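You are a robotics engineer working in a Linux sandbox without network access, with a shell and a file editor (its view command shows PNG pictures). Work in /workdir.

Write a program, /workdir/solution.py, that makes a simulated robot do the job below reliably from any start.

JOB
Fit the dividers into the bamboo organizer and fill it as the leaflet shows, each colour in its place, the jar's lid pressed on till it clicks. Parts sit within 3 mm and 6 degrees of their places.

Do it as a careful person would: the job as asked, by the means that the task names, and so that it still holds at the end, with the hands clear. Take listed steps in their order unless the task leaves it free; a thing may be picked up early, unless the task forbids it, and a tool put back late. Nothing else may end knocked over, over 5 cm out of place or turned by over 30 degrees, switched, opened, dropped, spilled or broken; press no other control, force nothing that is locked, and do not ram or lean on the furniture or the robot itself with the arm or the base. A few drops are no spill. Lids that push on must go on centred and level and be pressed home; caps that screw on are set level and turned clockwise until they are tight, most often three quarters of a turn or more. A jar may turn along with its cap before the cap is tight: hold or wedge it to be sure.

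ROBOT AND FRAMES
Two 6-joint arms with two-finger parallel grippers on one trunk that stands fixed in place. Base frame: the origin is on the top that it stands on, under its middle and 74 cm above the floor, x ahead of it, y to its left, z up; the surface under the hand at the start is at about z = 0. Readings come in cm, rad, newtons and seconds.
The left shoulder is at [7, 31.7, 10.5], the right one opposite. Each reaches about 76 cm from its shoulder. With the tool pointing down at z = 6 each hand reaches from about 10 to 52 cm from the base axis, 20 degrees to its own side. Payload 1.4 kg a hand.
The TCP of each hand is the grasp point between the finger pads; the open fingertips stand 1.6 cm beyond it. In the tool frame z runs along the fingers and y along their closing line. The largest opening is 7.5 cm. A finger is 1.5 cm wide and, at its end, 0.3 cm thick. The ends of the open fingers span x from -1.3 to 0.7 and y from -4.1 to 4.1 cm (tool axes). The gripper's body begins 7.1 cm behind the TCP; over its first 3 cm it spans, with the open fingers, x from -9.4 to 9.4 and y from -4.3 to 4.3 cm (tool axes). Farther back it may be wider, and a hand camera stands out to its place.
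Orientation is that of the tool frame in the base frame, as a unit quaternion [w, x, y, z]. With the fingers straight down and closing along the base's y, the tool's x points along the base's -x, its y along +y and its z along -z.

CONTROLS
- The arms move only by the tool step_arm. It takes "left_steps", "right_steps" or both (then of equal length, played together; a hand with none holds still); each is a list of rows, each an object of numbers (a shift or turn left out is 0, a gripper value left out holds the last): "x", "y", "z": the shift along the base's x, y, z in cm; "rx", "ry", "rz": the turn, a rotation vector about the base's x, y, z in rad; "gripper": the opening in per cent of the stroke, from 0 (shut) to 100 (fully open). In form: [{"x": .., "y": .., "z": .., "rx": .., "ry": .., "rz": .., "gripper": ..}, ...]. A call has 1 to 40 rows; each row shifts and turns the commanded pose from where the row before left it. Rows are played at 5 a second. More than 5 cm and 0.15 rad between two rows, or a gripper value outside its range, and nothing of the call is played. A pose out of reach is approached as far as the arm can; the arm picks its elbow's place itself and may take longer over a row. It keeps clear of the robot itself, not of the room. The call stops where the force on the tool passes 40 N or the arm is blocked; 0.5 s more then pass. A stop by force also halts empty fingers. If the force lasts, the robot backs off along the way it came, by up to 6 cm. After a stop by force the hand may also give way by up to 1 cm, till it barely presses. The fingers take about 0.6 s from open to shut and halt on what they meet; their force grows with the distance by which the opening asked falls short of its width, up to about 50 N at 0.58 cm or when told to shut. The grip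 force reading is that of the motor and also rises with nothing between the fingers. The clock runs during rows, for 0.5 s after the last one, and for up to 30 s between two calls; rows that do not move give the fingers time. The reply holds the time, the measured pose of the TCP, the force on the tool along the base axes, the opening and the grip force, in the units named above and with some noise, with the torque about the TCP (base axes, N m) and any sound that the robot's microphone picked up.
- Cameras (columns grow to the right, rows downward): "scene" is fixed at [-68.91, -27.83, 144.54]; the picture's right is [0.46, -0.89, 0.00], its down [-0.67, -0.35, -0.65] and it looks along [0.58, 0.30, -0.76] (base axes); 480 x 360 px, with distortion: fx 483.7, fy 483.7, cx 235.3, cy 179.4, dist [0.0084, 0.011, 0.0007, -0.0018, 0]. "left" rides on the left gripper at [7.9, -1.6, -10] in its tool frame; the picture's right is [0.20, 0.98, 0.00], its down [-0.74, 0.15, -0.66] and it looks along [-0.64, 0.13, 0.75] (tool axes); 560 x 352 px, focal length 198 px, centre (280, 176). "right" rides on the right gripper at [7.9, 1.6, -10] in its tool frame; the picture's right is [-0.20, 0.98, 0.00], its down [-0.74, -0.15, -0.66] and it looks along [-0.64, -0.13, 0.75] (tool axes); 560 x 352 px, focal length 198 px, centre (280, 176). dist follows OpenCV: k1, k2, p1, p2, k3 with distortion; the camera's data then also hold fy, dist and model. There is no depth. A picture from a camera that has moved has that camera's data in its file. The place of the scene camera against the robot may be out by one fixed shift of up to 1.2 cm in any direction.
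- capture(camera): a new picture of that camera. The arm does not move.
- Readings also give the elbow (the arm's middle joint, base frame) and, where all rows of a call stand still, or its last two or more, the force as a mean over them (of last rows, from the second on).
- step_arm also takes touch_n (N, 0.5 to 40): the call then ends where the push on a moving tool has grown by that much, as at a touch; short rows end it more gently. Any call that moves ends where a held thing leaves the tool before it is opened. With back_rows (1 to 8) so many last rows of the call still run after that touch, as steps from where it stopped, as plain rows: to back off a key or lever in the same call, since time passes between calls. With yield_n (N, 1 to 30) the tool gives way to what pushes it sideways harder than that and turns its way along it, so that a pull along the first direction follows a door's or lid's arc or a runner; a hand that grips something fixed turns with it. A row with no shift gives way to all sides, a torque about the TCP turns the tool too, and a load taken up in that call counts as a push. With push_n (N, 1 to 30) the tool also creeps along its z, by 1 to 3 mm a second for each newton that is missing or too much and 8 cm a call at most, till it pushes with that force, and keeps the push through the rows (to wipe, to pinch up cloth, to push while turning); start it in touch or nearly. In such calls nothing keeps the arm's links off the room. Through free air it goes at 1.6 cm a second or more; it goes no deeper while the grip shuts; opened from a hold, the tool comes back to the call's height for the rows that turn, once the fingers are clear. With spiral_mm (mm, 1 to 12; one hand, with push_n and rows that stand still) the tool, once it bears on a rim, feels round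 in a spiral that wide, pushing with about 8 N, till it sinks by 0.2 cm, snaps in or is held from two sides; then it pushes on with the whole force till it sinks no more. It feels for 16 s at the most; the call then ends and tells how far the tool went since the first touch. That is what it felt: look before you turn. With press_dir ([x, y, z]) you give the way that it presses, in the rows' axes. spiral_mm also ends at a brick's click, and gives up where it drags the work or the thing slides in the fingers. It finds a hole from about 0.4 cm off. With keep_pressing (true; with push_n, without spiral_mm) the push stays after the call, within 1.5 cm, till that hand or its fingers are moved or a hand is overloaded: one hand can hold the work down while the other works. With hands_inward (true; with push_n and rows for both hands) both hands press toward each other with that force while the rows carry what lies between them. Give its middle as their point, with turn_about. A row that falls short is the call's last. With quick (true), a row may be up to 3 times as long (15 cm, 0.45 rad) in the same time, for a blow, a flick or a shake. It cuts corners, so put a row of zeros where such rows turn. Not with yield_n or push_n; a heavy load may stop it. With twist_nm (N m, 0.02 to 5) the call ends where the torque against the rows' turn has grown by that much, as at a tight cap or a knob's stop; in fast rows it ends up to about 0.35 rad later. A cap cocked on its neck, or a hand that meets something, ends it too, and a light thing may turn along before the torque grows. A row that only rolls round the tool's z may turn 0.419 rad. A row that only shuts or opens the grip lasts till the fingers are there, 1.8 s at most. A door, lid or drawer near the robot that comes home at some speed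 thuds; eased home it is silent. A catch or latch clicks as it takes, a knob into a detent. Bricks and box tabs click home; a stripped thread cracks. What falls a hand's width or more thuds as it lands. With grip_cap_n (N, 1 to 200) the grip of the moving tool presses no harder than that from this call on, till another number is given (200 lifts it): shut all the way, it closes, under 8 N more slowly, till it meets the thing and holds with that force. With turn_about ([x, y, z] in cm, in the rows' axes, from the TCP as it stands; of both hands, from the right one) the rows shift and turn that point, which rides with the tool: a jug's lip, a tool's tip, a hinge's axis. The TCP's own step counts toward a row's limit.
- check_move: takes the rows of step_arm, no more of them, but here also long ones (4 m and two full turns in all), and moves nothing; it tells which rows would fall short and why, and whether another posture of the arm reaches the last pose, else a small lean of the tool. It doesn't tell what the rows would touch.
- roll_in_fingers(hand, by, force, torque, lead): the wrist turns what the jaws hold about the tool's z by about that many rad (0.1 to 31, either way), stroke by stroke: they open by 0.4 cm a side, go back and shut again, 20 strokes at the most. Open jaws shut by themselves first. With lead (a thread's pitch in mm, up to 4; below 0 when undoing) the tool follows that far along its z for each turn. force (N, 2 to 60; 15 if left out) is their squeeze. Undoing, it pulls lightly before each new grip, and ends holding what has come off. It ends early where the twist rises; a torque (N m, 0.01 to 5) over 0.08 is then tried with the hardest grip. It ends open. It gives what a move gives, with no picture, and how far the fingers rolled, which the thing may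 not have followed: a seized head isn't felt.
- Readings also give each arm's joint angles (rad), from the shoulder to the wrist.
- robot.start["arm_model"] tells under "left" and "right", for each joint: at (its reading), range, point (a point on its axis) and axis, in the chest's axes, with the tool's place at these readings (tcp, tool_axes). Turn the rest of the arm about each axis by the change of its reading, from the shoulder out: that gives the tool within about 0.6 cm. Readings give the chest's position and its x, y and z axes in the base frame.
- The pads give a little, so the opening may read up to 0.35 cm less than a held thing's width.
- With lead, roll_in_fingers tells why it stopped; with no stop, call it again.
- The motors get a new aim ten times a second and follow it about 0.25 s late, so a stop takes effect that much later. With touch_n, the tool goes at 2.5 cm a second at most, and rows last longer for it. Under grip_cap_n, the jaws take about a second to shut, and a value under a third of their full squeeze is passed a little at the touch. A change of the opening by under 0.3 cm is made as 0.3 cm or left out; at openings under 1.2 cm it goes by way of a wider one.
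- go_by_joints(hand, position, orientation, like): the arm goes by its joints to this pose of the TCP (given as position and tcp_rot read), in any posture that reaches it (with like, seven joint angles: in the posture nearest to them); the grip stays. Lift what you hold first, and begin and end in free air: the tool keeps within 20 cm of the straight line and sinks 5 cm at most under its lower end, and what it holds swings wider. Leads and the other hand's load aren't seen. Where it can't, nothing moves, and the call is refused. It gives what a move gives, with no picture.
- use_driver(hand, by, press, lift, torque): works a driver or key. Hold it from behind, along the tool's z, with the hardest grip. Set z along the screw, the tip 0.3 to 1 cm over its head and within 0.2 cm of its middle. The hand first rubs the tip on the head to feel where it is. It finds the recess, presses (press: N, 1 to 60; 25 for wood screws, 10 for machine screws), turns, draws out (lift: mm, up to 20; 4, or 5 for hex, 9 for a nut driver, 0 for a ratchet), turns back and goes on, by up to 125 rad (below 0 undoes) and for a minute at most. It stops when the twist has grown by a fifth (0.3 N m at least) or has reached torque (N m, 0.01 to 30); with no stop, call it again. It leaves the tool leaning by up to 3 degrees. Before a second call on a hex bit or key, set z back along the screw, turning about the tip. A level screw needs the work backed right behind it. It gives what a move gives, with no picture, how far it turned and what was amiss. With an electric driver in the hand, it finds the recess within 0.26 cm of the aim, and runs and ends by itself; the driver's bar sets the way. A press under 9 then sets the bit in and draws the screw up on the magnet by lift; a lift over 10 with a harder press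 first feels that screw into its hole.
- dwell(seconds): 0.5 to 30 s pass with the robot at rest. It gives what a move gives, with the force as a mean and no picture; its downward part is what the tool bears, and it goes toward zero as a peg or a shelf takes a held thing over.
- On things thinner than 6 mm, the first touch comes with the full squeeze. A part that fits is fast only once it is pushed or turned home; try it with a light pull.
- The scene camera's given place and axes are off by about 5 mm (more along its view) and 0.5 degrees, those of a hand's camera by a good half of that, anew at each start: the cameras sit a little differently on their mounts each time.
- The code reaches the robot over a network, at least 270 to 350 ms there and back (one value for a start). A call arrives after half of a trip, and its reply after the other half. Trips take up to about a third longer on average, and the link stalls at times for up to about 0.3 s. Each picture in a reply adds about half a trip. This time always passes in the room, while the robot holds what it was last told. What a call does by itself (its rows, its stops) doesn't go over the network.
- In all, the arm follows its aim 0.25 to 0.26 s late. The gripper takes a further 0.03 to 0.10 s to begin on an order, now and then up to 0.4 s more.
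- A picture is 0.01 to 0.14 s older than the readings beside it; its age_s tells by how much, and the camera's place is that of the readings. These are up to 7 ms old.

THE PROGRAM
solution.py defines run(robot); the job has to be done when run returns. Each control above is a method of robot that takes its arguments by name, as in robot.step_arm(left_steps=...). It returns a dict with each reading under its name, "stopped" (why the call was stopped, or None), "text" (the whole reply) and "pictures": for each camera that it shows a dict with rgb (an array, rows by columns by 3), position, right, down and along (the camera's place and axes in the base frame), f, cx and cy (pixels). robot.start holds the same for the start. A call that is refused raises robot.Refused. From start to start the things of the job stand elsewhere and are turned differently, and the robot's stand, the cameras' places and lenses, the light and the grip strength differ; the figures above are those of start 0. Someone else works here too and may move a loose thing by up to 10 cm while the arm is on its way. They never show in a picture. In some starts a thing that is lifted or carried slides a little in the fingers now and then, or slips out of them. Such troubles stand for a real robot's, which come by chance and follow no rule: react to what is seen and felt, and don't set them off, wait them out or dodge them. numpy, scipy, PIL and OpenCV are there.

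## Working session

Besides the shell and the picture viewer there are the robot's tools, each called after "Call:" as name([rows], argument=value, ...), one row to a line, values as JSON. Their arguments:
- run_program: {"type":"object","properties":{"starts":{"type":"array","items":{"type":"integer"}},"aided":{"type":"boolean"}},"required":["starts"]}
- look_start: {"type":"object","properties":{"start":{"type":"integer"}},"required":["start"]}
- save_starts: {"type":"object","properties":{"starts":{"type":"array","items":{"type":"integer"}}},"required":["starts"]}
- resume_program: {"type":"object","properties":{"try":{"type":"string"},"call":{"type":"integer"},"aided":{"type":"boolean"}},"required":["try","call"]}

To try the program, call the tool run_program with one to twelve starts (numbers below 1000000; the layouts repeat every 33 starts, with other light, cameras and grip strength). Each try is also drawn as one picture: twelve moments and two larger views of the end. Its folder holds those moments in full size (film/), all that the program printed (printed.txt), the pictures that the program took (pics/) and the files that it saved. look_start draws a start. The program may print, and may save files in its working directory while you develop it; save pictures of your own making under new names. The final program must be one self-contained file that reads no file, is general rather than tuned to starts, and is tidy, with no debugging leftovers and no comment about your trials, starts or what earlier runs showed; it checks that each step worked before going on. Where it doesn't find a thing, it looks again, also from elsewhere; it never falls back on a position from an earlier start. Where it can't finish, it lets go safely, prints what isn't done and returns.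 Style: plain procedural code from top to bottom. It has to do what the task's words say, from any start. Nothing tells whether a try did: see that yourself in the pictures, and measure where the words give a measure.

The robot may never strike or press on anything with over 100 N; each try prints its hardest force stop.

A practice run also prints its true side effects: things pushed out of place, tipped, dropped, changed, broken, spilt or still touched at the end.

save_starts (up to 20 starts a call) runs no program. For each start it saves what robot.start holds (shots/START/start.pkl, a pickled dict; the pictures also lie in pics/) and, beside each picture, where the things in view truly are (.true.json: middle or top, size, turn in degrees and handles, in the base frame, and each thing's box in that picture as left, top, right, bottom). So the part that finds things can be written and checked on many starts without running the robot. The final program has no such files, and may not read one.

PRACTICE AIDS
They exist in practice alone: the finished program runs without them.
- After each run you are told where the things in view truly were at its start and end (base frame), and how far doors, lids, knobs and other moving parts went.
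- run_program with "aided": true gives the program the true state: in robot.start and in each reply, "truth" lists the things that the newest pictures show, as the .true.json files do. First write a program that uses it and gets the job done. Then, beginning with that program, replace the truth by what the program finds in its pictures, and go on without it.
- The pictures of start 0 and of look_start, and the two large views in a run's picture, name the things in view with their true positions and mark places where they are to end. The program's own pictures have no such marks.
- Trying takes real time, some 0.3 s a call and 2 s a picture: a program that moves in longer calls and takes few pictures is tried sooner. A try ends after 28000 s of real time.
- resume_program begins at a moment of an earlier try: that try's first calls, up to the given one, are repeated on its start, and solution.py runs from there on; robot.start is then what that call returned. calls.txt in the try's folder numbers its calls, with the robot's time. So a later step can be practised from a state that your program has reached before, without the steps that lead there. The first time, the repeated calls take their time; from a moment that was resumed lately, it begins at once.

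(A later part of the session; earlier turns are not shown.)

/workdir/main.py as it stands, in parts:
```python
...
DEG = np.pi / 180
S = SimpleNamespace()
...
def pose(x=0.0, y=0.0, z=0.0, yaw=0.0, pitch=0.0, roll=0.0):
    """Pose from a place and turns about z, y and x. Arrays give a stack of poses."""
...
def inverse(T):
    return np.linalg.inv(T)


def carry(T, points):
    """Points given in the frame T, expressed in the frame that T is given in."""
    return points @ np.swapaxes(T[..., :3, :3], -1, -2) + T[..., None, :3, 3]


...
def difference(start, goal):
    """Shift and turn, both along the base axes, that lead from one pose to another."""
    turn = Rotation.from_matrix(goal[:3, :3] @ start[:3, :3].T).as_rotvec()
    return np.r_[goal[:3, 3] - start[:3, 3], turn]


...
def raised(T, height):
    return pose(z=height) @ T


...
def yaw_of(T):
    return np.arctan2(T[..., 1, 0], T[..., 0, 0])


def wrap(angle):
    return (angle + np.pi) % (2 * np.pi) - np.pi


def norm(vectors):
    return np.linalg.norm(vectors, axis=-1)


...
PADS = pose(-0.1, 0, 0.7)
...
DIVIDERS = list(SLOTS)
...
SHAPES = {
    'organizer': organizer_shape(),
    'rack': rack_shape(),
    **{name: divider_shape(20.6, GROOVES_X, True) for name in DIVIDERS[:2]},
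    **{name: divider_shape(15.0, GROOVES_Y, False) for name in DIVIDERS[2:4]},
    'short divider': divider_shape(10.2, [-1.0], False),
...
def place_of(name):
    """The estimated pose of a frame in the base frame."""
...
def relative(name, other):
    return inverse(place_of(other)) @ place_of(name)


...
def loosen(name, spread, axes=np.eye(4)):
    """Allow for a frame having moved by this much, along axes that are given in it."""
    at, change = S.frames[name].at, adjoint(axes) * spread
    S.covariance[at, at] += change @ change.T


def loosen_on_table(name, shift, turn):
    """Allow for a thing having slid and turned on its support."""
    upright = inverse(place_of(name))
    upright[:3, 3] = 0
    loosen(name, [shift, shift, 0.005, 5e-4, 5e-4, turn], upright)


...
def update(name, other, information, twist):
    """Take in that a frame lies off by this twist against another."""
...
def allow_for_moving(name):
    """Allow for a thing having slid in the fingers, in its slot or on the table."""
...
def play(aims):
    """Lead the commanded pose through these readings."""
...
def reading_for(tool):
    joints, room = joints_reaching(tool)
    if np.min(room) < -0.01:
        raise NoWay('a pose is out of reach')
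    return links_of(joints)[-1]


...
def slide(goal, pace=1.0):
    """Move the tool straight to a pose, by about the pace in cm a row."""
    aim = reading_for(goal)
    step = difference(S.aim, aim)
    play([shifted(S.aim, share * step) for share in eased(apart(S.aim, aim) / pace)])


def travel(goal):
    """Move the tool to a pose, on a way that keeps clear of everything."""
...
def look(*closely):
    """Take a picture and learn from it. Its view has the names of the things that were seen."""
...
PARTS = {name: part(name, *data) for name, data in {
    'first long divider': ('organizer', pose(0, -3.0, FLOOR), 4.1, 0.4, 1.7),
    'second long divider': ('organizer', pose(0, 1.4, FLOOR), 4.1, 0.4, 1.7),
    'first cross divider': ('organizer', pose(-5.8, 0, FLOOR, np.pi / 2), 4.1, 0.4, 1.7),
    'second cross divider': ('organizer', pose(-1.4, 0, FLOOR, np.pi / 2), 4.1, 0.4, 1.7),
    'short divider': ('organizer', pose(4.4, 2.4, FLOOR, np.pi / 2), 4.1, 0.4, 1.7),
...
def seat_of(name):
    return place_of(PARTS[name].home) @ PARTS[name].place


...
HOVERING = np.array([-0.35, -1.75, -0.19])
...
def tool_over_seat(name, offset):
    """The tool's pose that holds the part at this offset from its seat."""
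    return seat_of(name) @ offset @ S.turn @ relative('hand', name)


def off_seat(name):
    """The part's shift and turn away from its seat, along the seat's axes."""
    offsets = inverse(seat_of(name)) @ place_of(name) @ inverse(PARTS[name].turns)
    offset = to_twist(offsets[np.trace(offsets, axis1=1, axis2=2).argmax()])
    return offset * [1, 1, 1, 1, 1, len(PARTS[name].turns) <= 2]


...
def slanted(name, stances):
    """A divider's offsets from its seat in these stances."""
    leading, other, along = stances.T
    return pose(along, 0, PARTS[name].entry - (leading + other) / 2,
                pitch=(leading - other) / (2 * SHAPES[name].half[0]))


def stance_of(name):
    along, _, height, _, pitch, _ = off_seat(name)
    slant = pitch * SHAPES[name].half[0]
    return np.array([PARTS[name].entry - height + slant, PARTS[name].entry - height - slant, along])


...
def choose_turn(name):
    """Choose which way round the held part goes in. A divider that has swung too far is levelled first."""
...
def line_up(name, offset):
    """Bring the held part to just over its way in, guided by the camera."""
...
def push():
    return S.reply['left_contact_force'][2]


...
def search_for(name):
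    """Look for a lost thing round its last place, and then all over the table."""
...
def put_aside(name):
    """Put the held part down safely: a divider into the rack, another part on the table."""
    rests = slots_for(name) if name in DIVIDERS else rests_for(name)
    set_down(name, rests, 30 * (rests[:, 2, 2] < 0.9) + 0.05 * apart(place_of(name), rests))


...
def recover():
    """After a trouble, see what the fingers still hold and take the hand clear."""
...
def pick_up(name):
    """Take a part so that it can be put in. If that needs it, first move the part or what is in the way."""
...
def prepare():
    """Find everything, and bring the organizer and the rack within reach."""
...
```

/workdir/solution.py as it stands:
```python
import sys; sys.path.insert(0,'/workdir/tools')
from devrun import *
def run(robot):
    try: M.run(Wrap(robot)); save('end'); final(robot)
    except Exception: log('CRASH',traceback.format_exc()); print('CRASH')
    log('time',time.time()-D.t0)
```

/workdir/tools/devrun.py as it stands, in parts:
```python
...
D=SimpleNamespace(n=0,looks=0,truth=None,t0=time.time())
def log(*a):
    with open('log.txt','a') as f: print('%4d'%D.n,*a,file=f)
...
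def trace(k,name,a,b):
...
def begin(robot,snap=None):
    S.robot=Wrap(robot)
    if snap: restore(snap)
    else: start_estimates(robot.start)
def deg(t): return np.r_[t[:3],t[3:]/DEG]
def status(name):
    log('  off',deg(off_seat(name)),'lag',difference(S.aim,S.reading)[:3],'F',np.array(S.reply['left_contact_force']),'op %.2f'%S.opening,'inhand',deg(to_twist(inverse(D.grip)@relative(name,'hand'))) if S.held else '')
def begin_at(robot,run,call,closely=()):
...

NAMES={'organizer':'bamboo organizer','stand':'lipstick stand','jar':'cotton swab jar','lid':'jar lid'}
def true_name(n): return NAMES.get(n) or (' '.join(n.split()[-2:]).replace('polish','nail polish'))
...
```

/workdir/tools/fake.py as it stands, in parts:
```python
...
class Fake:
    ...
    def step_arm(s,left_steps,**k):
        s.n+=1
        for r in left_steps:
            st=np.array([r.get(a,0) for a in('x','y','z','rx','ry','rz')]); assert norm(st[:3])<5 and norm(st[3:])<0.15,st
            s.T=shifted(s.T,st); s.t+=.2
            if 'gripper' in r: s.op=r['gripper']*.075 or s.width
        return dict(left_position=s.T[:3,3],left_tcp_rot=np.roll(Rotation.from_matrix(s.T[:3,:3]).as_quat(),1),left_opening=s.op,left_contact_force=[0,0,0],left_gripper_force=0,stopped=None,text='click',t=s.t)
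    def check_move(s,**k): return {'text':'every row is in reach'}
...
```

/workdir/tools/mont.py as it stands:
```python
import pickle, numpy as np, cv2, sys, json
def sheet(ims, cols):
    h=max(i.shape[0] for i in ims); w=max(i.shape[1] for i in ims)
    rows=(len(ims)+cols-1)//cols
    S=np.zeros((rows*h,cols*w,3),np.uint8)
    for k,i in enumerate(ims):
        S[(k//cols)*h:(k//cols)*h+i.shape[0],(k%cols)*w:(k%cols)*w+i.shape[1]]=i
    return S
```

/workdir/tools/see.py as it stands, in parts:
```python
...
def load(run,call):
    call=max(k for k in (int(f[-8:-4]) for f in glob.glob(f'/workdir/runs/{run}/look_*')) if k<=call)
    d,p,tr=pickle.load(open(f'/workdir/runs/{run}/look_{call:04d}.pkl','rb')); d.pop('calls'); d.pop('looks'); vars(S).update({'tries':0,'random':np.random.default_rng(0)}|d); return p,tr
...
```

```bash
cd /workdir; sed -n '/grip first long/,/RESULT first long/p' runs/037_start66/log.txt | cut -c1-200 | head -120
```

```text
  55 grip first long divider cost 0.7 [ 0.38 -0.    3.8 ] tilt 24
  71 closed first long divider 0.32 50.2
  81 weak stand 0.57 len 42
  82 over first long divider [-0.24 -0.03  5.22  0.15  4.15  0.01] None
  83 start first long divider [-0.24  0.01  5.12  0.19  3.93 -0.  ] [-0.32 -1.73 -0.24  0.3  -0.1  -0.5 ]
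  84 start first long divider [-0.11  0.05  4.93  0.29  3.83 -0.14] [-0.14 -1.52 -0.11  1.3  -0.5   0.8 ]
  85 start first long divider [-0.19  0.06  4.85  0.27  3.95 -0.13] [-0.04 -1.46 -0.19  0.1   0.   -0.1 ]
  86 start first long divider [-0.19  0.01  4.35  0.29  3.95 -0.02] [ 0.46 -0.96 -0.19  0.   -0.4  -0.3 ]
  87 start first long divider [ 0.04 -0.02  4.17  0.03  3.66  0.18] [ 0.59 -0.72  0.04  0.2   0.   -0.1 ]
  88 start first long divider [ 0.02  0.04  3.71 -0.06  1.88  0.05] [ 0.73  0.05  0.02  0.6  -0.1  -1.2 ]
  89 start first long divider [-0.13  0.01  3.24  0.1   1.07  0.19] [ 1.05  0.67 -0.13  0.    0.4   4.4 ]
  90 started first long divider [-0.32 -0.18  3.26  0.09  4.74  0.5 ] [ 1.69 -0.02 -0.32]
  90 caught first long divider [-0.32 -0.18  3.26  0.    0.08  0.01] None
 102 over first long divider [-0.09  0.12  5.08  0.06  3.73  0.17] None
 103 start first long divider [-0.1   0.07  4.99  0.06  3.73  0.17] [-0.22 -1.56 -0.1   0.2   0.4   0.  ]
 104 start first long divider [-0.11  0.08  4.94  0.06  3.73  0.17] [-0.17 -1.51 -0.11  0.8   0.1  -0.1 ]
 105 start first long divider [-0.1   0.08  4.79  0.04  3.72  0.06] [-0.02 -1.36 -0.1  -0.4  -0.2   0.3 ]
 106 start first long divider [-0.08  0.1   4.39  0.04  3.73  0.06] [ 0.38 -0.96 -0.08  1.1   1.    1.9 ]
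 107 start first long divider [-0.11  0.09  4.36 -0.25  4.16  0.09] [ 0.49 -1.   -0.11  2.   -0.5   2.4 ]
 108 start first long divider [-0.15  0.05  3.91 -0.33  2.61  0.18] [ 0.66 -0.28 -0.15 -1.3   0.4   6.5 ]
 108 caught first long divider [-0.15  0.05  3.91 -0.01  0.05  0.  ] None
 122 over first long divider [-0.31 -0.21  5.15 -0.07  4.05 -0.09] None
 123 start first long divider [-0.18 -0.13  4.98  0.09  3.74 -0.12] [-0.21 -1.55 -0.18  0.7  -0.5  -0.1 ]
 124 start first long divider [-0.26 -0.08  4.87  0.06  3.85 -0.22] [-0.08 -1.47 -0.26 -1.    0.1   0.5 ]
 125 start first long divider [-0.28 -0.13  4.82 -0.05  3.83 -0.2 ] [-0.04 -1.41 -0.28  0.1   0.1   1.3 ]
 126 start first long divider [-0.16 -0.02  4.34  0.1   3.74 -0.11] [ 0.43 -0.91 -0.16  0.5  -0.8   1.3 ]
 127 start first long divider [-0.18 -0.03  4.18 -0.    3.85  0.02] [ 0.61 -0.77 -0.18  0.2  -1.1  -0.6 ]
 128 start first long divider [-0.18 -0.1   3.85 -0.05  2.18  0.22] [ 0.65 -0.14 -0.18 -1.8   0.9   3.6 ]
 129 start first long divider [-0.1  -0.1   3.16  0.03  0.78  0.03] [ 1.08  0.8  -0.1  -3.    0.7   3.3 ]
 130 TRUE inhand first long divider [-0.06 -0.15  0.14] tilt 5 (4) op 0.32
 130 started first long divider [-0.42 -0.25  3.19 -0.    7.07  0.5 ] [ 2.19 -0.36 -0.42]
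 130 caught first long divider [-0.42 -0.25  3.19 -0.    0.12  0.01] None
 146 over first long divider [-0.17  0.19  5.15  0.22  4.11  0.05] None
 147 start first long divider [-0.1   0.3   4.98 -0.19  3.7  -0.11] [-0.21 -1.54 -0.1   1.    0.1  -0.6 ]
 148 start first long divider [-0.12  0.18  4.85 -0.07  3.72 -0.02] [-0.08 -1.42 -0.12 -0.7  -0.3  -1.7 ]
 149 start first long divider [-0.15  0.19  4.83 -0.07  3.72 -0.02] [-0.06 -1.4  -0.15 -0.7   0.   -0.2 ]
 150 start first long divider [-0.07  0.13  4.36 -0.17  3.71  0.11] [ 0.41 -0.92 -0.07  0.4  -0.5   1.8 ]
 151 start first long divider [-0.05  0.13  4.23 -0.22  3.93  0.01] [ 0.57 -0.84 -0.05  1.7  -0.3   3.9 ]
 152 start first long divider [ 0.2   0.18  3.65 -0.03  1.5   0.17] [ 0.72  0.18  0.2  -0.8  -0.5   3.  ]
 153 start first long divider [0.18 0.16 3.01 0.18 0.26 0.17] [ 1.13  1.04  0.18 -0.3   0.    2.5 ]
 154 TRUE inhand first long divider [-0.25 -0.1   0.19] tilt 5 (5) op 0.32
 154 started first long divider [ 0.57  0.02  3.05  0.17 -4.49  0.64] [0.24 1.85 0.57]
 154 caught first long divider [ 0.57  0.02  3.05  0.   -0.08  0.01] None
 168 over first long divider [-0.37 -0.12  5.16  0.06  3.91 -0.2 ] None
 169 start first long divider [-0.31 -0.2   5.1   0.07  3.79 -0.2 ] [-0.32 -1.68 -0.31 -0.1  -0.5  -0.1 ]
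 170 start first long divider [-0.22 -0.2   4.91 -0.02  3.67 -0.18] [-0.15 -1.47 -0.22  0.    0.1   0.4 ]
 171 start first long divider [-0.33 -0.17  4.86 -0.01  3.67 -0.18] [-0.1  -1.42 -0.33  0.3   0.    0.3 ]
 172 start first long divider [-0.29 -0.16  4.42 -0.01  3.67 -0.18] [ 0.34 -0.98 -0.29 -0.6  -0.1  -0.4 ]
 173 start first long divider [-0.17 -0.27  4.2  -0.04  3.89 -0.06] [ 0.6  -0.79 -0.17 -0.1  -0.5  -1.2 ]
 174 start first long divider [-0.2  -0.29  3.86 -0.1   2.23  0.02] [ 0.64 -0.16 -0.2   1.5  -0.2  -0.4 ]
 175 start first long divider [-0.08 -0.18  3.19  0.06  0.6   0.06] [ 1.02  0.8  -0.08 -2.5   0.9   3.  ]
 176 TRUE inhand first long divider [ 0.15 -0.24  0.01] tilt 5 (4) op 0.32
 176 started first long divider [-0.33 -0.35  3.16  0.26  5.09  0.41] [ 1.86  0.03 -0.33]
 176 caught first long divider [-0.33 -0.35  3.16  0.    0.09  0.01] None
 186 over first long divider [-0.21 -0.02  5.21 -0.02  3.68 -0.05] None
 187 start first long divider [-0.27  0.05  5.08 -0.03  3.69 -0.18] [-0.31 -1.64 -0.27 -0.4   0.2   0.9 ]
 188 start first long divider [-0.26 -0.03  4.95  0.    3.57 -0.05] [-0.2  -1.49 -0.26 -1.8   0.6  -0.4 ]
 189 start first long divider [-0.17  0.02  4.8   0.13  3.47 -0.07] [-0.08 -1.33 -0.17  0.6  -0.5  -0.1 ]
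 190 start first long divider [-0.25  0.09  4.33 -0.03  3.58 -0.3 ] [ 0.42 -0.87 -0.25 -0.1   0.3  -0.4 ]
 191 start first long divider [-0.18  0.01  4.22 -0.05  3.92 -0.06] [ 0.58 -0.83 -0.18 -0.1  -0.8  -0.4 ]
 192 start first long divider [-0.2   0.05  3.79  0.01  2.28  0.11] [ 0.72 -0.1  -0.2  -0.5  -0.3   2.7 ]
 193 start first long divider [-0.05  0.09  3.05  0.17  0.44  0.02] [ 1.13  0.97 -0.05 -0.7  -0.1   3.7 ]
 194 TRUE inhand first long divider [ 0.18 -0.31 -0.15] tilt 7 (6) op 0.32
 194 started first long divider [-0.29 -0.06  3.    0.29  6.1   0.3 ] [ 2.19 -0.   -0.29]
 194 caught first long divider [-0.29 -0.06  3.    0.    0.11  0.01] None
 199 TRUE inhand first long divider [-0.3  -0.28 -0.4 ] tilt 0 (-0) op 0.31
 211 over first long divider [-0.21  0.26  5.24 -0.2   4.18  0.03] None
 212 start first long divider [-0.13  0.29  4.98 -0.07  4.09  0.02] [-0.14 -1.61 -0.13  1.2  -0.2   0.1 ]
 213 start first long divider [-0.12  0.31  4.93 -0.07  4.09  0.02] [-0.09 -1.56 -0.12  0.1   0.2   0.  ]
 214 start first long divider [-0.16  0.31  4.8  -0.08  4.09 -0.09] [ 0.04 -1.43 -0.16 -0.5   0.6   0.1 ]
 215 start first long divider [-0.13  0.21  4.3  -0.06  4.08  0.15] [ 0.53 -0.94 -0.13 -0.4  -0.9   0.3 ]
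 216 start first long divider [-0.14  0.18  4.13 -0.23  4.41  0.15] [ 0.76 -0.83 -0.14  1.1  -0.7   0.9 ]
 217 start first long divider [-0.12  0.33  3.61  0.14  2.61 -0.21] [ 0.96  0.02 -0.12 -0.6   0.2   2.  ]
 218 start first long divider [-0.02  0.31  3.01  0.1   0.85 -0.06] [ 1.25  0.94 -0.02 -2.   -0.2   2.7 ]
 219 TRUE inhand first long divider [ 0.28 -0.27 -0.11] tilt 7 (6) op 0.31
 219 started first long divider [-0.22  0.18  3.    0.26  5.3   0.33] [ 2.06  0.15 -0.22]
 219 caught first long divider [-0.22  0.18  3.    0.    0.09  0.01] None
 220 TROUBLE first long divider the first long divider does not go in at ['put_in']
 231 over first long divider [-0.23  0.03  5.18  0.02  4.01 -0.15] None
 232 start first long divider [-0.11  0.08  4.92 -0.02  3.8  -0.1 ] [-0.14 -1.51 -0.11  0.7  -0.4  -0.8 ]
 233 start first long divider [-0.16  0.08  4.91 -0.02  3.8  -0.1 ] [-0.13 -1.5  -0.16 -1.3   0.1  -0.2 ]
 234 start first long divider [-0.21 -0.05  4.73 -0.02  3.8   0.01] [ 0.05 -1.32 -0.21 -0.8  -0.3   0.  ]
 235 start first long divider [-0.21 -0.04  4.29 -0.02  3.8   0.01] [ 0.49 -0.88 -0.21  0.3   0.1   1.  ]
 236 start first long divider [-0.02 -0.02  4.14 -0.06  4.03  0.02] [ 0.69 -0.76 -0.02  0.8   0.4   0.8 ]
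 237 start first long divider [-0.03 -0.02  3.54  0.17  1.86  0.01] [ 0.9   0.23 -0.03 -2.4   0.3   1.9 ]
 238 start first long divider [ 0.06 -0.01  3.03 -0.1   0.77  0.17] [ 1.21  0.93  0.06 -2.2   0.9   6.6 ]
 239 TRUE inhand first long divider [ 0.24 -0.28 -0.13] tilt 7 (6) op 0.31
 239 started first long divider [-0.06 -0.14  3.04  0.01  3.34  0.35] [ 1.66  0.46 -0.06]
 240 lower first long divider [2.52 2.87 0.  ] [-1.2  1.   5.1]
 241 lower first long divider [2.42 2.74 1.  ] [-0.6 -0.2  3.7]
 242 lower first long divider [1.99 2.44 0.  ] [-1.4  0.7  7.1]
 243 lower first long divider [1.99 2.29 1.  ] [-1.  -0.2  5.2]
 244 lower first long divider [1.69 2.22 2.  ] [-3.1  0.6  9.6]
 245 lower first long divider [1.77 2.24 3.  ] [-2.6  1.   6.3]
 246 lower first long divider [1.49 2.15 4.  ] [-2.6  0.7 14.7]
 246 caught first long divider [-0.05  0.03  2.15  0.    0.01  0.  ] None
 248 TRUE inhand first long divider [ 0.38 -0.48 -0.26] tilt 12 (12) op 0.31
 251 TRUE inhand first long divider [ 0.33 -0.29  0.13] tilt 8 (7) op 0.31
 253 TRUE inhand first long divider [ 0.11 -0.39  0.11] tilt 9 (6) op 0.31
 255 TRUE inhand first long divider [ 0.08 -0.25  0.09] tilt 9 (5) op 0.31
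 255 over first long divider [-0.18  0.08  5.18 -0.    4.31 -0.14] None
 256 start first long divider [-0.26  0.22  5.03 -0.05  3.9   0.07] [-0.23 -1.63 -0.26  1.   -0.1   0.3 ]
 257 start first long divider [-0.27  0.13  5.   -0.06  3.9   0.19] [-0.2  -1.6  -0.27  0.3  -0.8   0.4 ]
 258 start first long divider [-0.11  0.14  4.76  0.09  3.69  0.19] [ 0.01 -1.32 -0.11  0.9  -0.7   0.6 ]
 259 start first long divider [-0.1   0.03  4.31 -0.04  3.78  0.19] [ 0.47 -0.89 -0.1  -0.2  -0.3   0.3 ]
 260 start first long divider [0.25 0.04 4.14 0.1  3.57 0.18] [ 0.6  -0.68  0.25  0.6  -0.4   0.  ]
 261 start first long divider [ 0.39  0.05  3.58 -0.04  1.58  0.06] [ 0.81  0.24  0.39 -1.   -0.2  -0.3 ]
 262 start first long divider [ 0.37  0.09  2.85  0.21 -0.    0.03] [ 1.25  1.25  0.37 -1.2  -0.4   0.1 ]
 263 TRUE inhand first long divider [ 0.11 -0.27  0.15] tilt 5 (5) op 0.31
 263 started first long divider [ 0.22 -0.01  2.82  0.31  1.27  0.23] [1.51 1.05 0.22]
 264 lower first long divider [2.3  2.51 0.  ] [ 0.6 -0.1  0. ]
 265 lower first long divider [1.76 1.97 0.  ] [ 0.2  0.  -0.6]
 266 lower first long divider [1.22 1.42 0.  ] [ 0.2  0.6 -0.2]
 267 lower first long divider [0.67 1.07 0.  ] [ 0.4 -0.1 -0.1]
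 268 lower first long divider [0.32 0.6  0.  ] [1.  0.  0.3]
 269 lower first long divider [-0.15  0.2   0.  ] [1.5 0.2 3.7]
 270 lower first long divider [-0.3   0.14  0.  ] [ 1.7 -0.3  3.8]
 275 SITS first long divider [ 0.01 -0.   -0.   -0.01  0.    0.15] 
 275 RESULT first long divider True
```

```bash
cd /workdir/tools; cat rel.py; grep -n "DIVIDERS\|divider" ../src/b_shapes.py | head; sed -n '/^def organizer_shape/,/^$/p' ../src/b_shapes.py; cat see.py
```

```text
"""rel.py RUN... : true against estimated offsets just before and after release"""
from acc import *
for run in sys.argv[1:]:
  for d in sorted(glob.glob(f'/workdir/runs/{run}*')):
    txt=open(d+'/log.txt').read(); calls=np.array(sorted(int(f[-8:-4]) for f in glob.glob(d+'/look_*')))
    print('==',d[-11:])
    for n in POLISHES+['stand','jar']:
        for m in re.findall(r'(\d+) SITS '+n,txt)[:2]:
            c=int(m); res=re.findall(r'(\d+) RESULT '+n,txt)
            if not res or c>int(res[0]): continue
            after=None
            for k in calls[calls<=c][::-1]:
                s,p,tr=pickle.load(open(d+'/look_%04d.pkl'%k,'rb')); vars(S).update(s)
                if S.held==n: break
                after=offs(tr,n); Hafter=place_of('hand')
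            S.robot=SimpleNamespace(capture=lambda camera:{'pictures':{'left':p}}); v=look('organizer')
            t=[t for t in tr if t['name']==true_name(n)][0]; H=relative('hand','organizer'); h=-H[:2,0]/norm(H[:2,0]); R=np.array([h,[-h[1],h[0]]])
            a=offs(tr,n); e=est(n); o=off_seat(n)
            print('%-13s tilt %2.0f hd %4.0f inhand true'%(n,tilt(H),np.arctan2(h[1],h[0])/DEG),R@a,'t%d'%t['tilt'],'z%.1f'%(t['foot_top_z'][0]),'est',R@e,'foot',R@o[:2],'t%.1f'%(norm(o[3:5])/DEG),'seen',int(n in v.seen),'| after',R@after,'%.2f'%norm(after))
61:def divider_shape(length, notches, notched_on_top):
128:SLOTS = {'first long divider': 3.4, 'second long divider': 6.8, 'first cross divider': -3.4,
129:         'second cross divider': 0.0, 'short divider': -6.8}
133:DIVIDERS = list(SLOTS)
141:    **{name: divider_shape(20.6, GROOVES_X, True) for name in DIVIDERS[:2]},
142:    **{name: divider_shape(15.0, GROOVES_Y, False) for name in DIVIDERS[2:4]},
143:    'short divider': divider_shape(10.2, [-1.0], False),
def organizer_shape():
    parts = [box((-10.4, 10.4), (-7.6, 7.6), (0, FLOOR), 'bamboo')]
    for side in (-1, 1):
        parts.append(box((-11, 11), (7.6 * side, 8.2 * side), (0, RIM), 'bamboo'))
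        parts.append(box((10.4 * side, 11 * side), (-7.6, 7.6), (0, RIM), 'bamboo'))
        for xs in between(-10.4, 10.4, GROOVES_X if side > 0 else GROOVES_X[:2], GROOVE):
            parts.append(box(xs, (7.2 * side, 7.6 * side), (FLOOR, RIM), 'bamboo'))
        for ys in between(-7.2, 7.2, GROOVES_Y, GROOVE):
            parts.append(box((10 * side, 10.4 * side), ys, (FLOOR, RIM), 'bamboo'))
    return shape(parts)

"""see.py RUN call... [k=2] [crop=x0,y0,x1,y1] [raw=1] : replay looks and overlay"""
from lab import *
import glob
def load(run,call):
    call=max(k for k in (int(f[-8:-4]) for f in glob.glob(f'/workdir/runs/{run}/look_*')) if k<=call)
    d,p,tr=pickle.load(open(f'/workdir/runs/{run}/look_{call:04d}.pkl','rb')); d.pop('calls'); d.pop('looks'); vars(S).update({'tries':0,'random':np.random.default_rng(0)}|d); return p,tr
def replay(run,call,closely=()):
    p,tr=load(run,call); S.robot=SimpleNamespace(capture=lambda camera:{'pictures':{'left':p}})
    mv=M.make_view; keep=[]
    M.make_view=lambda q:keep.append(mv(q)) or keep[0]
    try: seen=M.look(*closely)
    finally: M.make_view=mv
    return keep[0],tr
if __name__=='__main__':
    o=dict(a.split('=') for a in sys.argv[2:] if '=' in a); ims=[]
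    for c in [int(a) for a in sys.argv[2:] if '=' not in a]:
        v,tr=replay(sys.argv[1],c,o['closely'].split(',') if 'closely' in o else ()); k=float(o.get('k',1)); k=int(k); crop=eval(o.get('crop','(0,0,560,280)'))
        print(c,'seen',sorted(v.seen),'lost',S.lost)
        if o.get('raw'): ims.append(cv2.resize(v.rgb[crop[1]:crop[3],crop[0]:crop[2],::-1].astype(np.uint8),None,fx=k,fy=k,interpolation=cv2.INTER_CUBIC))
        if o.get('raw')!='2': ims.append(overlay(v,k=k,crop=crop))
        cv2.putText(ims[-1],str(c),(3,14),0,.5,(0,0,255),2)
    cv2.imwrite('/workdir/v/a.png',sheet(ims,int(o.get('n',3))))
```

```bash
cd /workdir; cat src/b_shapes.py
```

```text
# ---------------------------------------------------------------- shapes

def solid(corners, colour):
    """A convex solid with its faces, and its edges as two ends and two face normals."""
    corners = np.array(corners, float)
    hull = ConvexHull(corners)
    normals = hull.equations[:, :3]
    edges = [[*corners[np.delete(triangle, k)], normals[face], normals[other]]
             for face, triangle in enumerate(hull.simplices)
             for k, other in enumerate(hull.neighbors[face])
             if other > face and normals[face] @ normals[other] < 0.9999]
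    return dict(corners=corners, planes=np.unique(hull.equations.round(6), axis=0),
                edges=np.array(edges), colour=colour)


def box(xs, ys, zs, colour):
    return solid([(x, y, z) for x in xs for y in ys for z in zs], colour)


def drum(profile, colour, x=0.0, y=0.0):
    """A round solid from pairs of radius and height."""
    angles = np.arange(24) * 15 * DEG
    return solid([(x + 1.005 * r * np.cos(a), y + 1.005 * r * np.sin(a), z)
                  for r, z in profile for a in angles], colour)


def between(low, high, cuts, width):
    """The stretches from low to high that cuts of this width leave."""
    ends = [low, *(cut + side * width / 2 for cut in sorted(cuts) for side in (-1, 1)), high]
    return list(zip(ends[::2], ends[1::2]))


def shape(parts):
    """Convex solids joined into one shape. Its skin is a set of points along its edges."""
    most = max(len(part['planes']) for part in parts)
    corners = np.vstack([part['corners'] for part in parts])
    low, high = corners.min(0), corners.max(0)
    edges = np.vstack([part['edges'] for part in parts])
    skin = np.vstack([np.linspace(a, b, int(3 * norm(b - a)) + 2) for a, b in edges[:, :2]])
    skin = skin[np.unique((skin / 0.8).round(), axis=0, return_index=True)[1]]
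    return SimpleNamespace(
        planes=np.array([np.resize(part['planes'], (most, 4)) for part in parts]),
        colours=np.array([COLOUR_NAMES.index(part['colour']) for part in parts]),
        edges=edges, skin=skin, corners=corners, middle=(low + high) / 2, half=(high - low) / 2)


def organizer_shape():
    parts = [box((-10.4, 10.4), (-7.6, 7.6), (0, FLOOR), 'bamboo')]
    for side in (-1, 1):
        parts.append(box((-11, 11), (7.6 * side, 8.2 * side), (0, RIM), 'bamboo'))
        parts.append(box((10.4 * side, 11 * side), (-7.6, 7.6), (0, RIM), 'bamboo'))
        for xs in between(-10.4, 10.4, GROOVES_X if side > 0 else GROOVES_X[:2], GROOVE):
            parts.append(box(xs, (7.2 * side, 7.6 * side), (FLOOR, RIM), 'bamboo'))
        for ys in between(-7.2, 7.2, GROOVES_Y, GROOVE):
            parts.append(box((10 * side, 10.4 * side), ys, (FLOOR, RIM), 'bamboo'))
    return shape(parts)


def divider_shape(length, notches, notched_on_top):
    whole, cut = ((0, 2), (2, 4)) if notched_on_top else ((2, 4), (0, 2))
    parts = [box((-length / 2, length / 2), (-0.2, 0.2), whole, 'brown')]
    parts += [box(xs, (-0.2, 0.2), cut, 'brown')
              for xs in between(-length / 2, length / 2, notches, NOTCH)]
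    return shape(parts)


def rack_shape():
    return shape([box((-4.5, 4.5), (-8.2, 8.2), (0, SLOT_FLOOR), 'pale')] +
                 [box((-4.5, 4.5), ys, (SLOT_FLOOR, 1.7), 'pale')
                  for ys in between(-8.2, 8.2, SLOTS.values(), 0.6)])


def stand_shape():
    return shape([box((-5.4, 5.4), (-1.8, 1.8), (0, HOLE_FLOOR), 'white')] +
                 [box((-5.4, 5.4), (side * HOLE / 2, side * 1.8), (HOLE_FLOOR, 5.4), 'white')
                  for side in (-1, 1)] +
                 [box(xs, (-HOLE / 2, HOLE / 2), (HOLE_FLOOR, 5.4), 'white')
                  for xs in between(-5.4, 5.4, (-HOLE_PITCH, 0, HOLE_PITCH), HOLE)])


def polish_shape(colour):
    return shape([drum([(1.55, 0), (1.62, 3.2), (0.88, 4.47)], colour),
                  drum([(0.92, 4.47), (0.77, 8)], colour)])


def lipstick_shape(colour):
    return shape([drum([(0.94, 0), (0.94, 2.4)], 'black'),
                  drum([(0.98, 2.4), (0.98, 7.13)], colour)])


def jar_shape():
    """The jar. The swabs in its mouth show as a pale patch without clear edges."""
    swabs = {**drum([(1.7, 6.9), (1.7, 7.01)], 'white'), 'edges': np.zeros((0, 4, 3))}
    return shape([drum([(2.5, 0), (2.5, 6.3)], 'green'), drum([(2.2, 6.3), (2.2, 7)], 'green'), swabs])


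def finger_shape(side):
    """A finger, with its pad in the plane y = 0."""
    rings = [[(x, side * y, z) for x in (back, 0.72) for y in ys] for z, back, ys in
             [(1.42, -0.48, (0, 0.25)), (-1.23, -2.55, (0, 0.71)), (-6.6, -8.26, (0.69, 2.94))]]
    return shape([solid(rings[0] + rings[1], 'black'), solid(rings[1] + rings[2], 'black')])


# Mean and spread of each colour's redness, blueness and brightness against the table.
COLOURS = {
    'table': [(0.0, 0.0, -0.1), (0.03, 0.03, 0.28)],
    'white': [(0.02, -0.01, 0.4), (0.03, 0.04, 0.22)],
    'black': [(0.0, 0.01, -1.4), (0.06, 0.06, 0.33)],
    'bamboo': [(0.26, -0.49, 0.0), (0.05, 0.08, 0.4)],
    'pale': [(0.16, -0.26, -0.1), (0.04, 0.06, 0.35)],
    'brown': [(0.39, -0.42, -0.6), (0.07, 0.1, 0.3)],
    'red': [(1.03, 0.06, -0.08), (0.22, 0.07, 0.33)],
    'teal': [(-0.78, 0.03, -0.25), (0.2, 0.05, 0.33)],
    'yellow': [(0.15, -1.05, 0.25), (0.06, 0.25, 0.33)],
    'blue': [(-0.25, 0.56, -0.12), (0.1, 0.12, 0.35)],
    'pink': [(0.56, 0.2, 0.2), (0.06, 0.06, 0.3)],
    'orange': [(0.7, -0.82, 0.2), (0.07, 0.17, 0.3)],
    'purple': [(0.38, 0.67, -0.18), (0.08, 0.13, 0.33)],
    'green': [(-0.26, -0.21, -0.15), (0.07, 0.06, 0.4)],
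}
COLOUR_NAMES = list(COLOURS)
TABLE, WHITE, BLACK = 0, 1, 2
FLOOR, RIM, GROOVE, NOTCH, SLOT_FLOOR = 0.5, 4.6, 0.48, 0.5, 0.5
GROOVES_X, GROOVES_Y = (-5.8, -1.4, 4.4), (-3.0, 1.4)
HOLE, HOLE_PITCH, HOLE_FLOOR = 2.25, 3.4, 2.8
SLOTS = {'first long divider': 3.4, 'second long divider': 6.8, 'first cross divider': -3.4,
         'second cross divider': 0.0, 'short divider': -6.8}
FINGERS = ['finger -', 'finger +']
PADS = pose(-0.1, 0, 0.7)
ROBOT_PARTS = ['trunk', 'arm base', 'right hand']
DIVIDERS = list(SLOTS)
POLISHES = [colour + ' polish' for colour in ('red', 'teal', 'yellow', 'blue')]
LIPSTICKS = [colour + ' lipstick' for colour in ('pink', 'orange', 'purple')]
LOOSE_IN_CELLS = [*POLISHES, 'stand', 'jar']

SHAPES = {
    'organizer': organizer_shape(),
    'rack': rack_shape(),
    **{name: divider_shape(20.6, GROOVES_X, True) for name in DIVIDERS[:2]},
    **{name: divider_shape(15.0, GROOVES_Y, False) for name in DIVIDERS[2:4]},
    'short divider': divider_shape(10.2, [-1.0], False),
    **{name: polish_shape(name.split()[0]) for name in POLISHES},
    **{name: lipstick_shape(name.split()[0]) for name in LIPSTICKS},
    'stand': stand_shape(),
    'jar': jar_shape(),
    'lid': shape([drum([(2.58, 0), (2.58, 1.38)], 'white')]),
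    'leaflet': shape([solid([(x, y, z) for y in (-21, 21)
                             for x, z in ((0, 0), (14, 26.5), (19.3, 0))], 'white')]),
    'trunk': shape([drum([(6.5, 0), (6.5, 10)], 'black'), drum([(3.5, 10), (3.5, 60)], 'black')]),
    'arm base': shape([drum([(4.5, 0), (4.5, 13)], 'black')]),
    'right hand': shape([drum([(5, -2), (10, 6), (10, 30)], 'black')]),
    # The space from which the robot keeps its hand by itself.
    'body zone': shape([drum([(8, 0), (8, 7)], 'black', 4.8, 26.5), drum([(5, 0), (5, 17.5)], 'black', 6.9, 29.5),
                        drum([(9, 0), (2, 46)], 'black', -3.7, -1.8)]),
    'finger -': finger_shape(-1),
    'finger +': finger_shape(1),
}
```

```bash
cd /workdir/tools; export OMP_NUM_THREADS=1 OPENBLAS_NUM_THREADS=1; cat > dstat.py <<'EOF'
"""dstat.py RUN... : tries per divider, with true against estimated offsets at the last look before each try"""
from lab import *
import glob,collections
from devrun import true_name
V=os.environ.get('V')
cnt=collections.defaultdict(list); rows=[]
for run in sys.argv[1:]:
  for d in sorted(glob.glob(f'/workdir/runs/{run}*')):
    if not os.path.exists(d+'/log.txt'): continue
    L=open(d+'/log.txt').read().split('\n'); out=[]
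    for n in DIVIDERS:
        ov=[(i,int(l.split()[0])) for i,l in enumerate(L) if ' over '+n in l]
        if not ov: continue
        cnt[n].append(len(ov)); out.append(len(ov))
        calls=np.array(sorted(int(f[-8:-4]) for f in glob.glob(d+'/look_*')))
        for j,(i,c) in enumerate(ov):
            if not len(calls): continue
            k=calls[calls<=c][-1]; s,p,tr=pickle.load(open(d+'/look_%04d.pkl'%k,'rb')); vars(S).update(s)
            if not tr: continue
            o=[t for t in tr if t['name']=='bamboo organizer']; ts=[t for t in tr if t['name']==true_name(n)]
            if not o or not ts: continue
            t=max(ts,key=lambda t:t['centre'][2]); O=pose(*o[0]['centre'][:2],0,o[0]['yaw']*DEG)@PARTS[n].place
            true=carry(inverse(O),np.array([t['centre']],float))[0]; est=carry(inverse(seat_of(n))@place_of(n),np.array([[0,0,2.]]))[0]
            fails=j<len(ov)-1
            st=[l for l in L[i:ov[j+1][0] if fails else None] if ' started '+n in l]
            rows.append((DIVIDERS.index(n),j,fails,*(true-est),*off_seat(n)[:2]))
            if V and len(ov)>=int(V): print(d[-11:],n[:9],j,'FAIL' if fails else 'ok  ','true-est',true-est,'dyaw %.1f'%(wrap(2*(t['yaw']*DEG-yaw_of(O)))/2/DEG-off_seat(n)[5]/DEG),'tilt',t['tilt'],st[0].split('] [')[-1] if st else '')
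    print(d[-12:],out)
for n in DIVIDERS: print(n,collections.Counter(cnt[n]))
R=np.array(rows,float)
for k in range(5):
    for f in (0,1):
        r=R[(R[:,0]==k)&(R[:,2]==f)]
        if len(r): print(k,f,len(r),'mean',r[:,3:6].mean(0),'sd',r[:,3:6].std(0))
EOF
V=3 python3 dstat.py 027 030 031 032 037
```

```text
Traceback (most recent call last):
  File "/workdir/tools/dstat.py", line 5, in <module>
    V=os.environ.get('V')
      ^^
NameError: name 'os' is not defined. Did you forget to import 'os'?
```

```bash
cd /workdir/tools; export OMP_NUM_THREADS=1 OPENBLAS_NUM_THREADS=1; sed -i 's/^import glob,collections/import glob,collections,os/' dstat.py; V=3 python3 dstat.py 027 030 031 032 037 | cut -c1-170
```

```text
/027_start34 [1, 1, 1, 1, 1]
027_start45 short div 0 FAIL true-est [ 0.32  0.31 -0.  ] dyaw 0.7 tilt 7 
027_start45 short div 1 FAIL true-est [ 0.26  0.23 -0.01] dyaw 1.1 tilt 6 
027_start45 short div 2 FAIL true-est [ 0.35  0.21 -0.07] dyaw 1.0 tilt 4 
027_start45 short div 3 FAIL true-est [ 0.28  0.2  -0.04] dyaw 1.0 tilt 4 
027_start45 short div 4 FAIL true-est [ 0.23  0.22 -0.03] dyaw 0.9 tilt 4 
027_start45 short div 5 FAIL true-est [0.28 0.21 0.  ] dyaw 0.9 tilt 3 
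027_start45 short div 6 FAIL true-est [ 0.37  0.28 -0.02] dyaw 1.1 tilt 3 
027_start45 short div 7 ok   true-est [ 0.32  0.21 -0.07] dyaw 1.0 tilt 3  1.34  1.16 -0.28]
/027_start45 [1, 2, 1, 1, 8]
027_start56 first lon 0 FAIL true-est [-0.11 -0.06 -0.01] dyaw -0.1 tilt 4  1.81 -0.07 -0.41]
027_start56 first lon 1 FAIL true-est [ 0.12 -0.07  0.08] dyaw 0.2 tilt 3  2.27 -0.3  -0.63]
027_start56 first lon 2 FAIL true-est [ 0.26 -0.15  0.12] dyaw 1.0 tilt 1  0.7  -0.12 -0.16]
027_start56 first lon 3 FAIL true-est [0.27 0.04 0.21] dyaw 0.2 tilt 1 0.68 1.29 0.05]
027_start56 first lon 4 ok   true-est [ 0.33 -0.09  0.17] dyaw 0.0 tilt 3  1.04  0.82 -0.1 ]
/027_start56 [5, 1, 1, 1, 1]
/027_start86 [1, 1, 1, 1, 1]
/027_start91 [1, 1, 1, 1, 1]
/027_start94 [2, 1, 1, 1, 1]
/030_start36 [1, 1, 1, 1, 1]
030_start38 second lo 0 FAIL true-est [-0.   -0.01  0.06] dyaw 0.2 tilt 4  0.98 -0.09 -0.63]
030_start38 second lo 1 FAIL true-est [-0.17  0.2   0.04] dyaw 0.2 tilt 3 
030_start38 second lo 2 ok   true-est [-0.02  0.16 -0.06] dyaw 0.2 tilt 3  1.14  1.13 -0.08]
/030_start38 [1, 3, 1, 1, 1]
/030_start42 [1, 1, 1, 1, 1]
/030_start43 [1, 1]
/030_start47 [1, 1, 1, 1, 1]
/030_start63 [1, 1, 1, 2, 1]
/031_start50 [1, 1, 1, 1, 1]
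/031_start74 [1, 1, 1, 1, 1]
031_start75 first lon 0 FAIL true-est [ 0.09 -0.06  0.11] dyaw -0.2 tilt 4  1.83  0.   -0.54]
031_start75 first lon 1 FAIL true-est [ 0.13 -0.14 -0.05] dyaw 0.7 tilt 3  1.87 -0.15 -0.16]
031_start75 first lon 2 FAIL true-est [ 0.03 -0.07 -0.13] dyaw 0.3 tilt 3  2.34 -0.07 -0.01]
031_start75 first lon 3 ok   true-est [-0.01 -0.07 -0.08] dyaw 0.1 tilt 4 1.26 1.02 0.19]
/031_start75 [4, 2, 1, 1, 2]
/031_start76 [1, 1, 1, 1, 1]
031_start80 second lo 0 FAIL true-est [ 0.06 -0.06  0.06] dyaw 0.3 tilt 4  1.41 -0.04 -0.74]
031_start80 second lo 1 FAIL true-est [ 0.25 -0.02 -0.09] dyaw -0.1 tilt 3  1.19 -0.22 -0.74]
031_start80 second lo 2 ok   true-est [ 0.17 -0.    0.06] dyaw 0.1 tilt 3  0.97  0.82 -0.03]
/031_start80 [1, 3, 1, 1, 1]
/031_start82 [1, 2, 1, 1, 1]
032_start113 []
032_start115 [1, 1, 1, 1, 1]
032_start37 first lon 0 FAIL true-est [ 0.08  0.01 -0.13] dyaw -0.1 tilt 3  1.75 -0.38 -0.49]
032_start37 first lon 1 FAIL true-est [ 0.01 -0.04 -0.06] dyaw 1.1 tilt 3  1.19 -0.13 -0.31]
032_start37 first lon 2 FAIL true-est [ 0.27 -0.03  0.07] dyaw 1.1 tilt 3 0.19 1.16 0.36]
032_start37 first lon 3 ok   true-est [ 0.36 -0.11  0.05] dyaw 0.3 tilt 4  1.26  0.97 -0.02]
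/032_start37 [4, 2, 1, 1, 1]
/032_start55 []
/032_start68 [1, 2, 1, 1, 1]
/032_start85 [1, 1, 1, 1, 1]
037_start113 [1, 1, 1, 1, 1]
037_start37 first lon 0 FAIL true-est [ 0.13 -0.08  0.06] dyaw 0.9 tilt 4  1.95 -0.07 -0.45]
037_start37 first lon 1 FAIL true-est [ 0.16 -0.11  0.06] dyaw 0.8 tilt 3  1.54 -0.12 -0.31]
037_start37 first lon 2 FAIL true-est [ 0.26 -0.05  0.11] dyaw 0.0 tilt 3 0.26 1.9  0.57]
037_start37 first lon 3 ok   true-est [ 0.26 -0.11 -0.03] dyaw 0.1 tilt 3  1.24  1.04 -0.03]
/037_start37 [4, 1, 1, 1, 1]
/037_start39 [1, 1, 1, 1, 1]
/037_start55 [1, 2, 1, 1, 1]
037_start66 first lon 0 FAIL true-est [ 0.05 -0.09  0.04] dyaw 0.1 tilt 4  1.69 -0.02 -0.32]
037_start66 first lon 1 FAIL true-est [0.13 0.03 0.08] dyaw 0.8 tilt 3 
037_start66 first lon 2 FAIL true-est [ 0.18 -0.12  0.03] dyaw 0.9 tilt 2  2.19 -0.36 -0.42]
037_start66 first lon 3 FAIL true-est [ 0.2  -0.04  0.11] dyaw 0.1 tilt 3 0.24 1.85 0.57]
037_start66 first lon 4 FAIL true-est [-0.12 -0.01 -0.03] dyaw -0.1 tilt 4  1.86  0.03 -0.33]
037_start66 first lon 5 FAIL true-est [-0.1  -0.04 -0.07] dyaw 0.1 tilt 4  2.19 -0.   -0.29]
037_start66 first lon 6 FAIL true-est [-0.23  0.03 -0.13] dyaw 0.2 tilt 4  2.06  0.15 -0.22]
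037_start66 first lon 7 FAIL true-est [-0.27 -0.07 -0.15] dyaw 0.1 tilt 6  1.66  0.46 -0.06]
037_start66 first lon 8 ok   true-est [-0.18 -0.12  0.09] dyaw 0.3 tilt 9 1.51 1.05 0.22]
/037_start66 [9, 2, 1, 1, 1]
/037_start68 [1, 1, 1, 1, 1]
first long divider Counter({1: 22, 4: 3, 5: 1, 2: 1, 9: 1})
second long divider Counter({1: 19, 2: 7, 3: 2})
first cross divider Counter({1: 27})
second cross divider Counter({1: 26, 2: 1})
short divider Counter({1: 25, 8: 1, 2: 1})
0 0 28 mean [ 0.11 -0.02 -0.  ] sd [0.13 0.1  0.09]
0 1 22 mean [ 0.07 -0.05  0.01] sd [0.15 0.05 0.1 ]
1 0 28 mean [ 0.16 -0.01  0.  ] sd [0.11 0.09 0.08]
1 1 11 mean [0.11 0.02 0.01] sd [0.12 0.09 0.05]
2 0 27 mean [0.14 0.01 0.02] sd [0.11 0.09 0.08]
3 0 27 mean [0.14 0.04 0.  ] sd [0.07 0.1  0.06]
3 1 1 mean [ 0.21 -0.07  0.07] sd [0. 0. 0.]
4 0 27 mean [ 0.15  0.04 -0.01] sd [0.11 0.07 0.12]
4 1 8 mean [ 0.29  0.22 -0.03] sd [0.05 0.07 0.02]
```

```bash
cd /workdir; cp main.py solution.py
```

```text
(no output)
```

Call:
run_program(starts=[40])

```text
start 40: the program ran to its end; ended at 1292 s after 827 calls; force stops 0; side effects: none; picture: runs/038_start40/film.png
truly, at the start (base frame, cm): bamboo organizer middle [37.3, 25.1, 2.3], turned -144.0 degrees; long divider middle [59.5, 42.5, 2.5], turned -140.0 degrees; long divider middle [57.3, 45.1, 2.5], turned -140.0 degrees; cross divider middle [55.1, 47.7, 2.5], turned -140.0 degrees; cross divider middle [52.9, 50.3, 2.5], turned -140.0 degrees; short divider middle [50.7, 52.9, 2.5], turned -140.0 degrees; red nail polish middle [19.3, 20.3, 4.0], turned -110.0 degrees; teal nail polish middle [19.9, 11.9, 4.0], turned -154.0 degrees; yellow nail polish middle [15.1, 6.4, 4.0], turned -155.0 degrees; blue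 nail polish middle [11.7, -7.1, 4.0], turned -107.0 degrees; lipstick stand middle [34.2, 1.2, 2.7], turned -138.0 degrees; pink lipstick middle [30.1, 10.7, 3.6], turned -143.0 degrees; orange lipstick middle [16.1, 15.1, 3.6], turned -140.0 degrees; purple lipstick middle [19.0, 1.4, 3.6], turned -113.0 degrees; cotton swab jar middle [26.6, 3.3, 3.5], turned -127.0 degrees; jar lid middle [23.5, -7.0, 0.7], turned -116.0 degrees
truly, at the end (base frame, cm): bamboo organizer middle [37.3, 24.8, 2.3], turned 160.0 degrees; long divider middle [36.8, 23.4, 2.5], turned 160.0 degrees; long divider middle [38.4, 27.5, 2.5], turned 160.0 degrees; cross divider middle [38.6, 24.2, 2.5], turned -110.0 degrees; cross divider middle [42.8, 22.8, 2.5], turned -110.0 degrees; short divider middle [32.4, 23.9, 2.5], turned -110.0 degrees; red nail polish middle [46.7, 26.9, 4.5], turned -113.0 degrees; teal nail polish middle [42.5, 28.4, 4.5], turned -144.0 degrees; yellow nail polish middle [45.3, 22.7, 4.5], turned -116.0 degrees; blue nail polish middle [40.9, 24.2, 4.5], turned -57.0 degrees; lipstick stand middle [35.0, 31.2, 3.2], turned 160.0 degrees; pink lipstick middle [38.1, 30.1, 6.9], turned -131.0 degrees; orange lipstick middle [34.9, 31.1, 6.9], turned -123.0 degrees; purple lipstick middle [31.7, 32.3, 6.9], turned -37.0 degrees; cotton swab jar middle [29.0, 23.2, 4.0], turned -125.0 degrees; jar lid middle [29.0, 23.2, 7.4], turned -111.0 degrees
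All parts are in place.
```

```bash
cd /workdir; cat > tools/x_div.py <<'EOF'
"""bench: repeated starts of a divider in its grooves with injected offsets"""
import sys; sys.path.insert(0,'/workdir/tools')
from devrun import *
import devrun
def stance(name, offset, to, rows, sweeps=(0,0), turns=1):
    shares = np.arange(1, rows + 1) / rows
    leading, other = np.outer(sweeps, np.sin(2 * np.pi * shares*turns))
    offsets = offset @ slanted(name, S.stance + shares[:, None] * (np.array(to) - S.stance))
    aims = reading_for(tool_over_seat(name, offsets @ pose(y=(leading+other)/2, yaw=(leading-other)/2 / SHAPES[name].half[0])))
    play(list(pose(*S.trail) @ aims))
    S.stance = np.array(to)
    log('  st',stance_of(name),off_seat(name)[1].round(2),np.array(S.reply['left_contact_force']))
    return stance_of(name)
VAR={
0:[((0.6,-0.8,-0.15),4),((0.65,-0.6,0.25),3),((0.8,0.45,0.45),10,(0,0.15)),((1.3,1.35,0.4),8,(0,0.3))],
1:[((0.6,-0.8,-0.15),4),((0.65,-0.6,0.25),3),((0.7,-0.5,0.5),12,(0.35,0.35)),((0.8,0.3,0.45),5),((0.9,0.55,0.45),14,(0,0.7)),((1.3,1.35,0.4),8,(0,0.3))],
2:[((0.6,-0.8,-0.27),4),((0.65,-0.6,0.2),3),((0.7,-0.5,0.55),20,(0.5,0.5),2),((0.8,0.2,0.5),5),((0.9,0.6,0.45),20,(0,0.55),2),((1.3,1.35,0.4),8,(0,0.3))],
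}
def trial(name,v,err):
    choose_turn(name)
    travel(tool_over_seat(name, pose(z=PARTS[name].entry + 1.2)))
    offset=pose(err[0],err[1],0,err[2]*DEG); sh=np.array([0,0,VAR[v][0][0][2]+0.15])
    line_up(name,offset@pose(sh[2]))
    S.stance, S.trail = HOVERING+sh, difference(S.reading, S.aim)[:3]
    for depth in (0.2, 0.33, 0.46):
        stance(name, offset, HOVERING+sh + [depth, depth, 0], 1)
        S.trail[:2] = difference(S.reading, S.aim)[:2]
    early=False
    for k,a in enumerate(VAR[v]):
        st=stance(name,offset,*a)
        if k==len(VAR[v])-2 and st[:2].sum()<0.5 and push()>3: early=True; break
    loosen_on_table('organizer', 0.25, 0.015)
    loosen(name, [0.05, 0.005, 0.05, 0.001, 0.07, 0.001], relative('hand', name) @ PADS)
    look('organizer')
    st=stance_of(name); t=max([t for t in D.truth if t['name']==true_name(name)],key=lambda t:t['centre'][2])
    log('TRIAL',v,np.array(err),'OK ' if min(st[:2])>0.36 and not early else 'BAD',st,deg(off_seat(name))[[1,5]],'true z',t['centre'][2],'tilt',t['tilt'],'early' if early else '')
    slide(raised(place_of('hand'), PARTS[name].entry + 1.3 - off_seat(name)[2]), 0.4)
    allow_for_moving(name); loosen_on_table('organizer', 0.2, 0.02)
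    look()
    if norm(difference(S.grip, relative('hand', name))[3:]) > 9 * DEG:
        log('regrip'); put_aside(name); S.tried=[]; pick_up(name)
def run(robot):
    begin(robot)
    M.TRACE=lambda k,*a: trace(k,*a) if k in('trouble','grip','over') else None
    pickle_dump=pickle.dump; devrun.pickle=SimpleNamespace(dump=lambda *a:None,load=pickle.load)
    prepare(); name=NAME; rng=np.random.default_rng(int(robot.start['left_position'][0]*1000))
    for k in range(11):
        err=rng.normal(size=3)*[0.12,0.12,0.35]
        for v in rng.permutation(list(VAR)):
            try:
                if not S.held: search_for('organizer'); search_for(name); pick_up(name)
                trial(name,v,err)
            except Trouble as e:
                log('TROUBLE',e); recover()
    os.system('rm -f look_*.pkl')
NAME='first long divider'
EOF
cp tools/x_div.py solution.py
```

```text
(no output)
```

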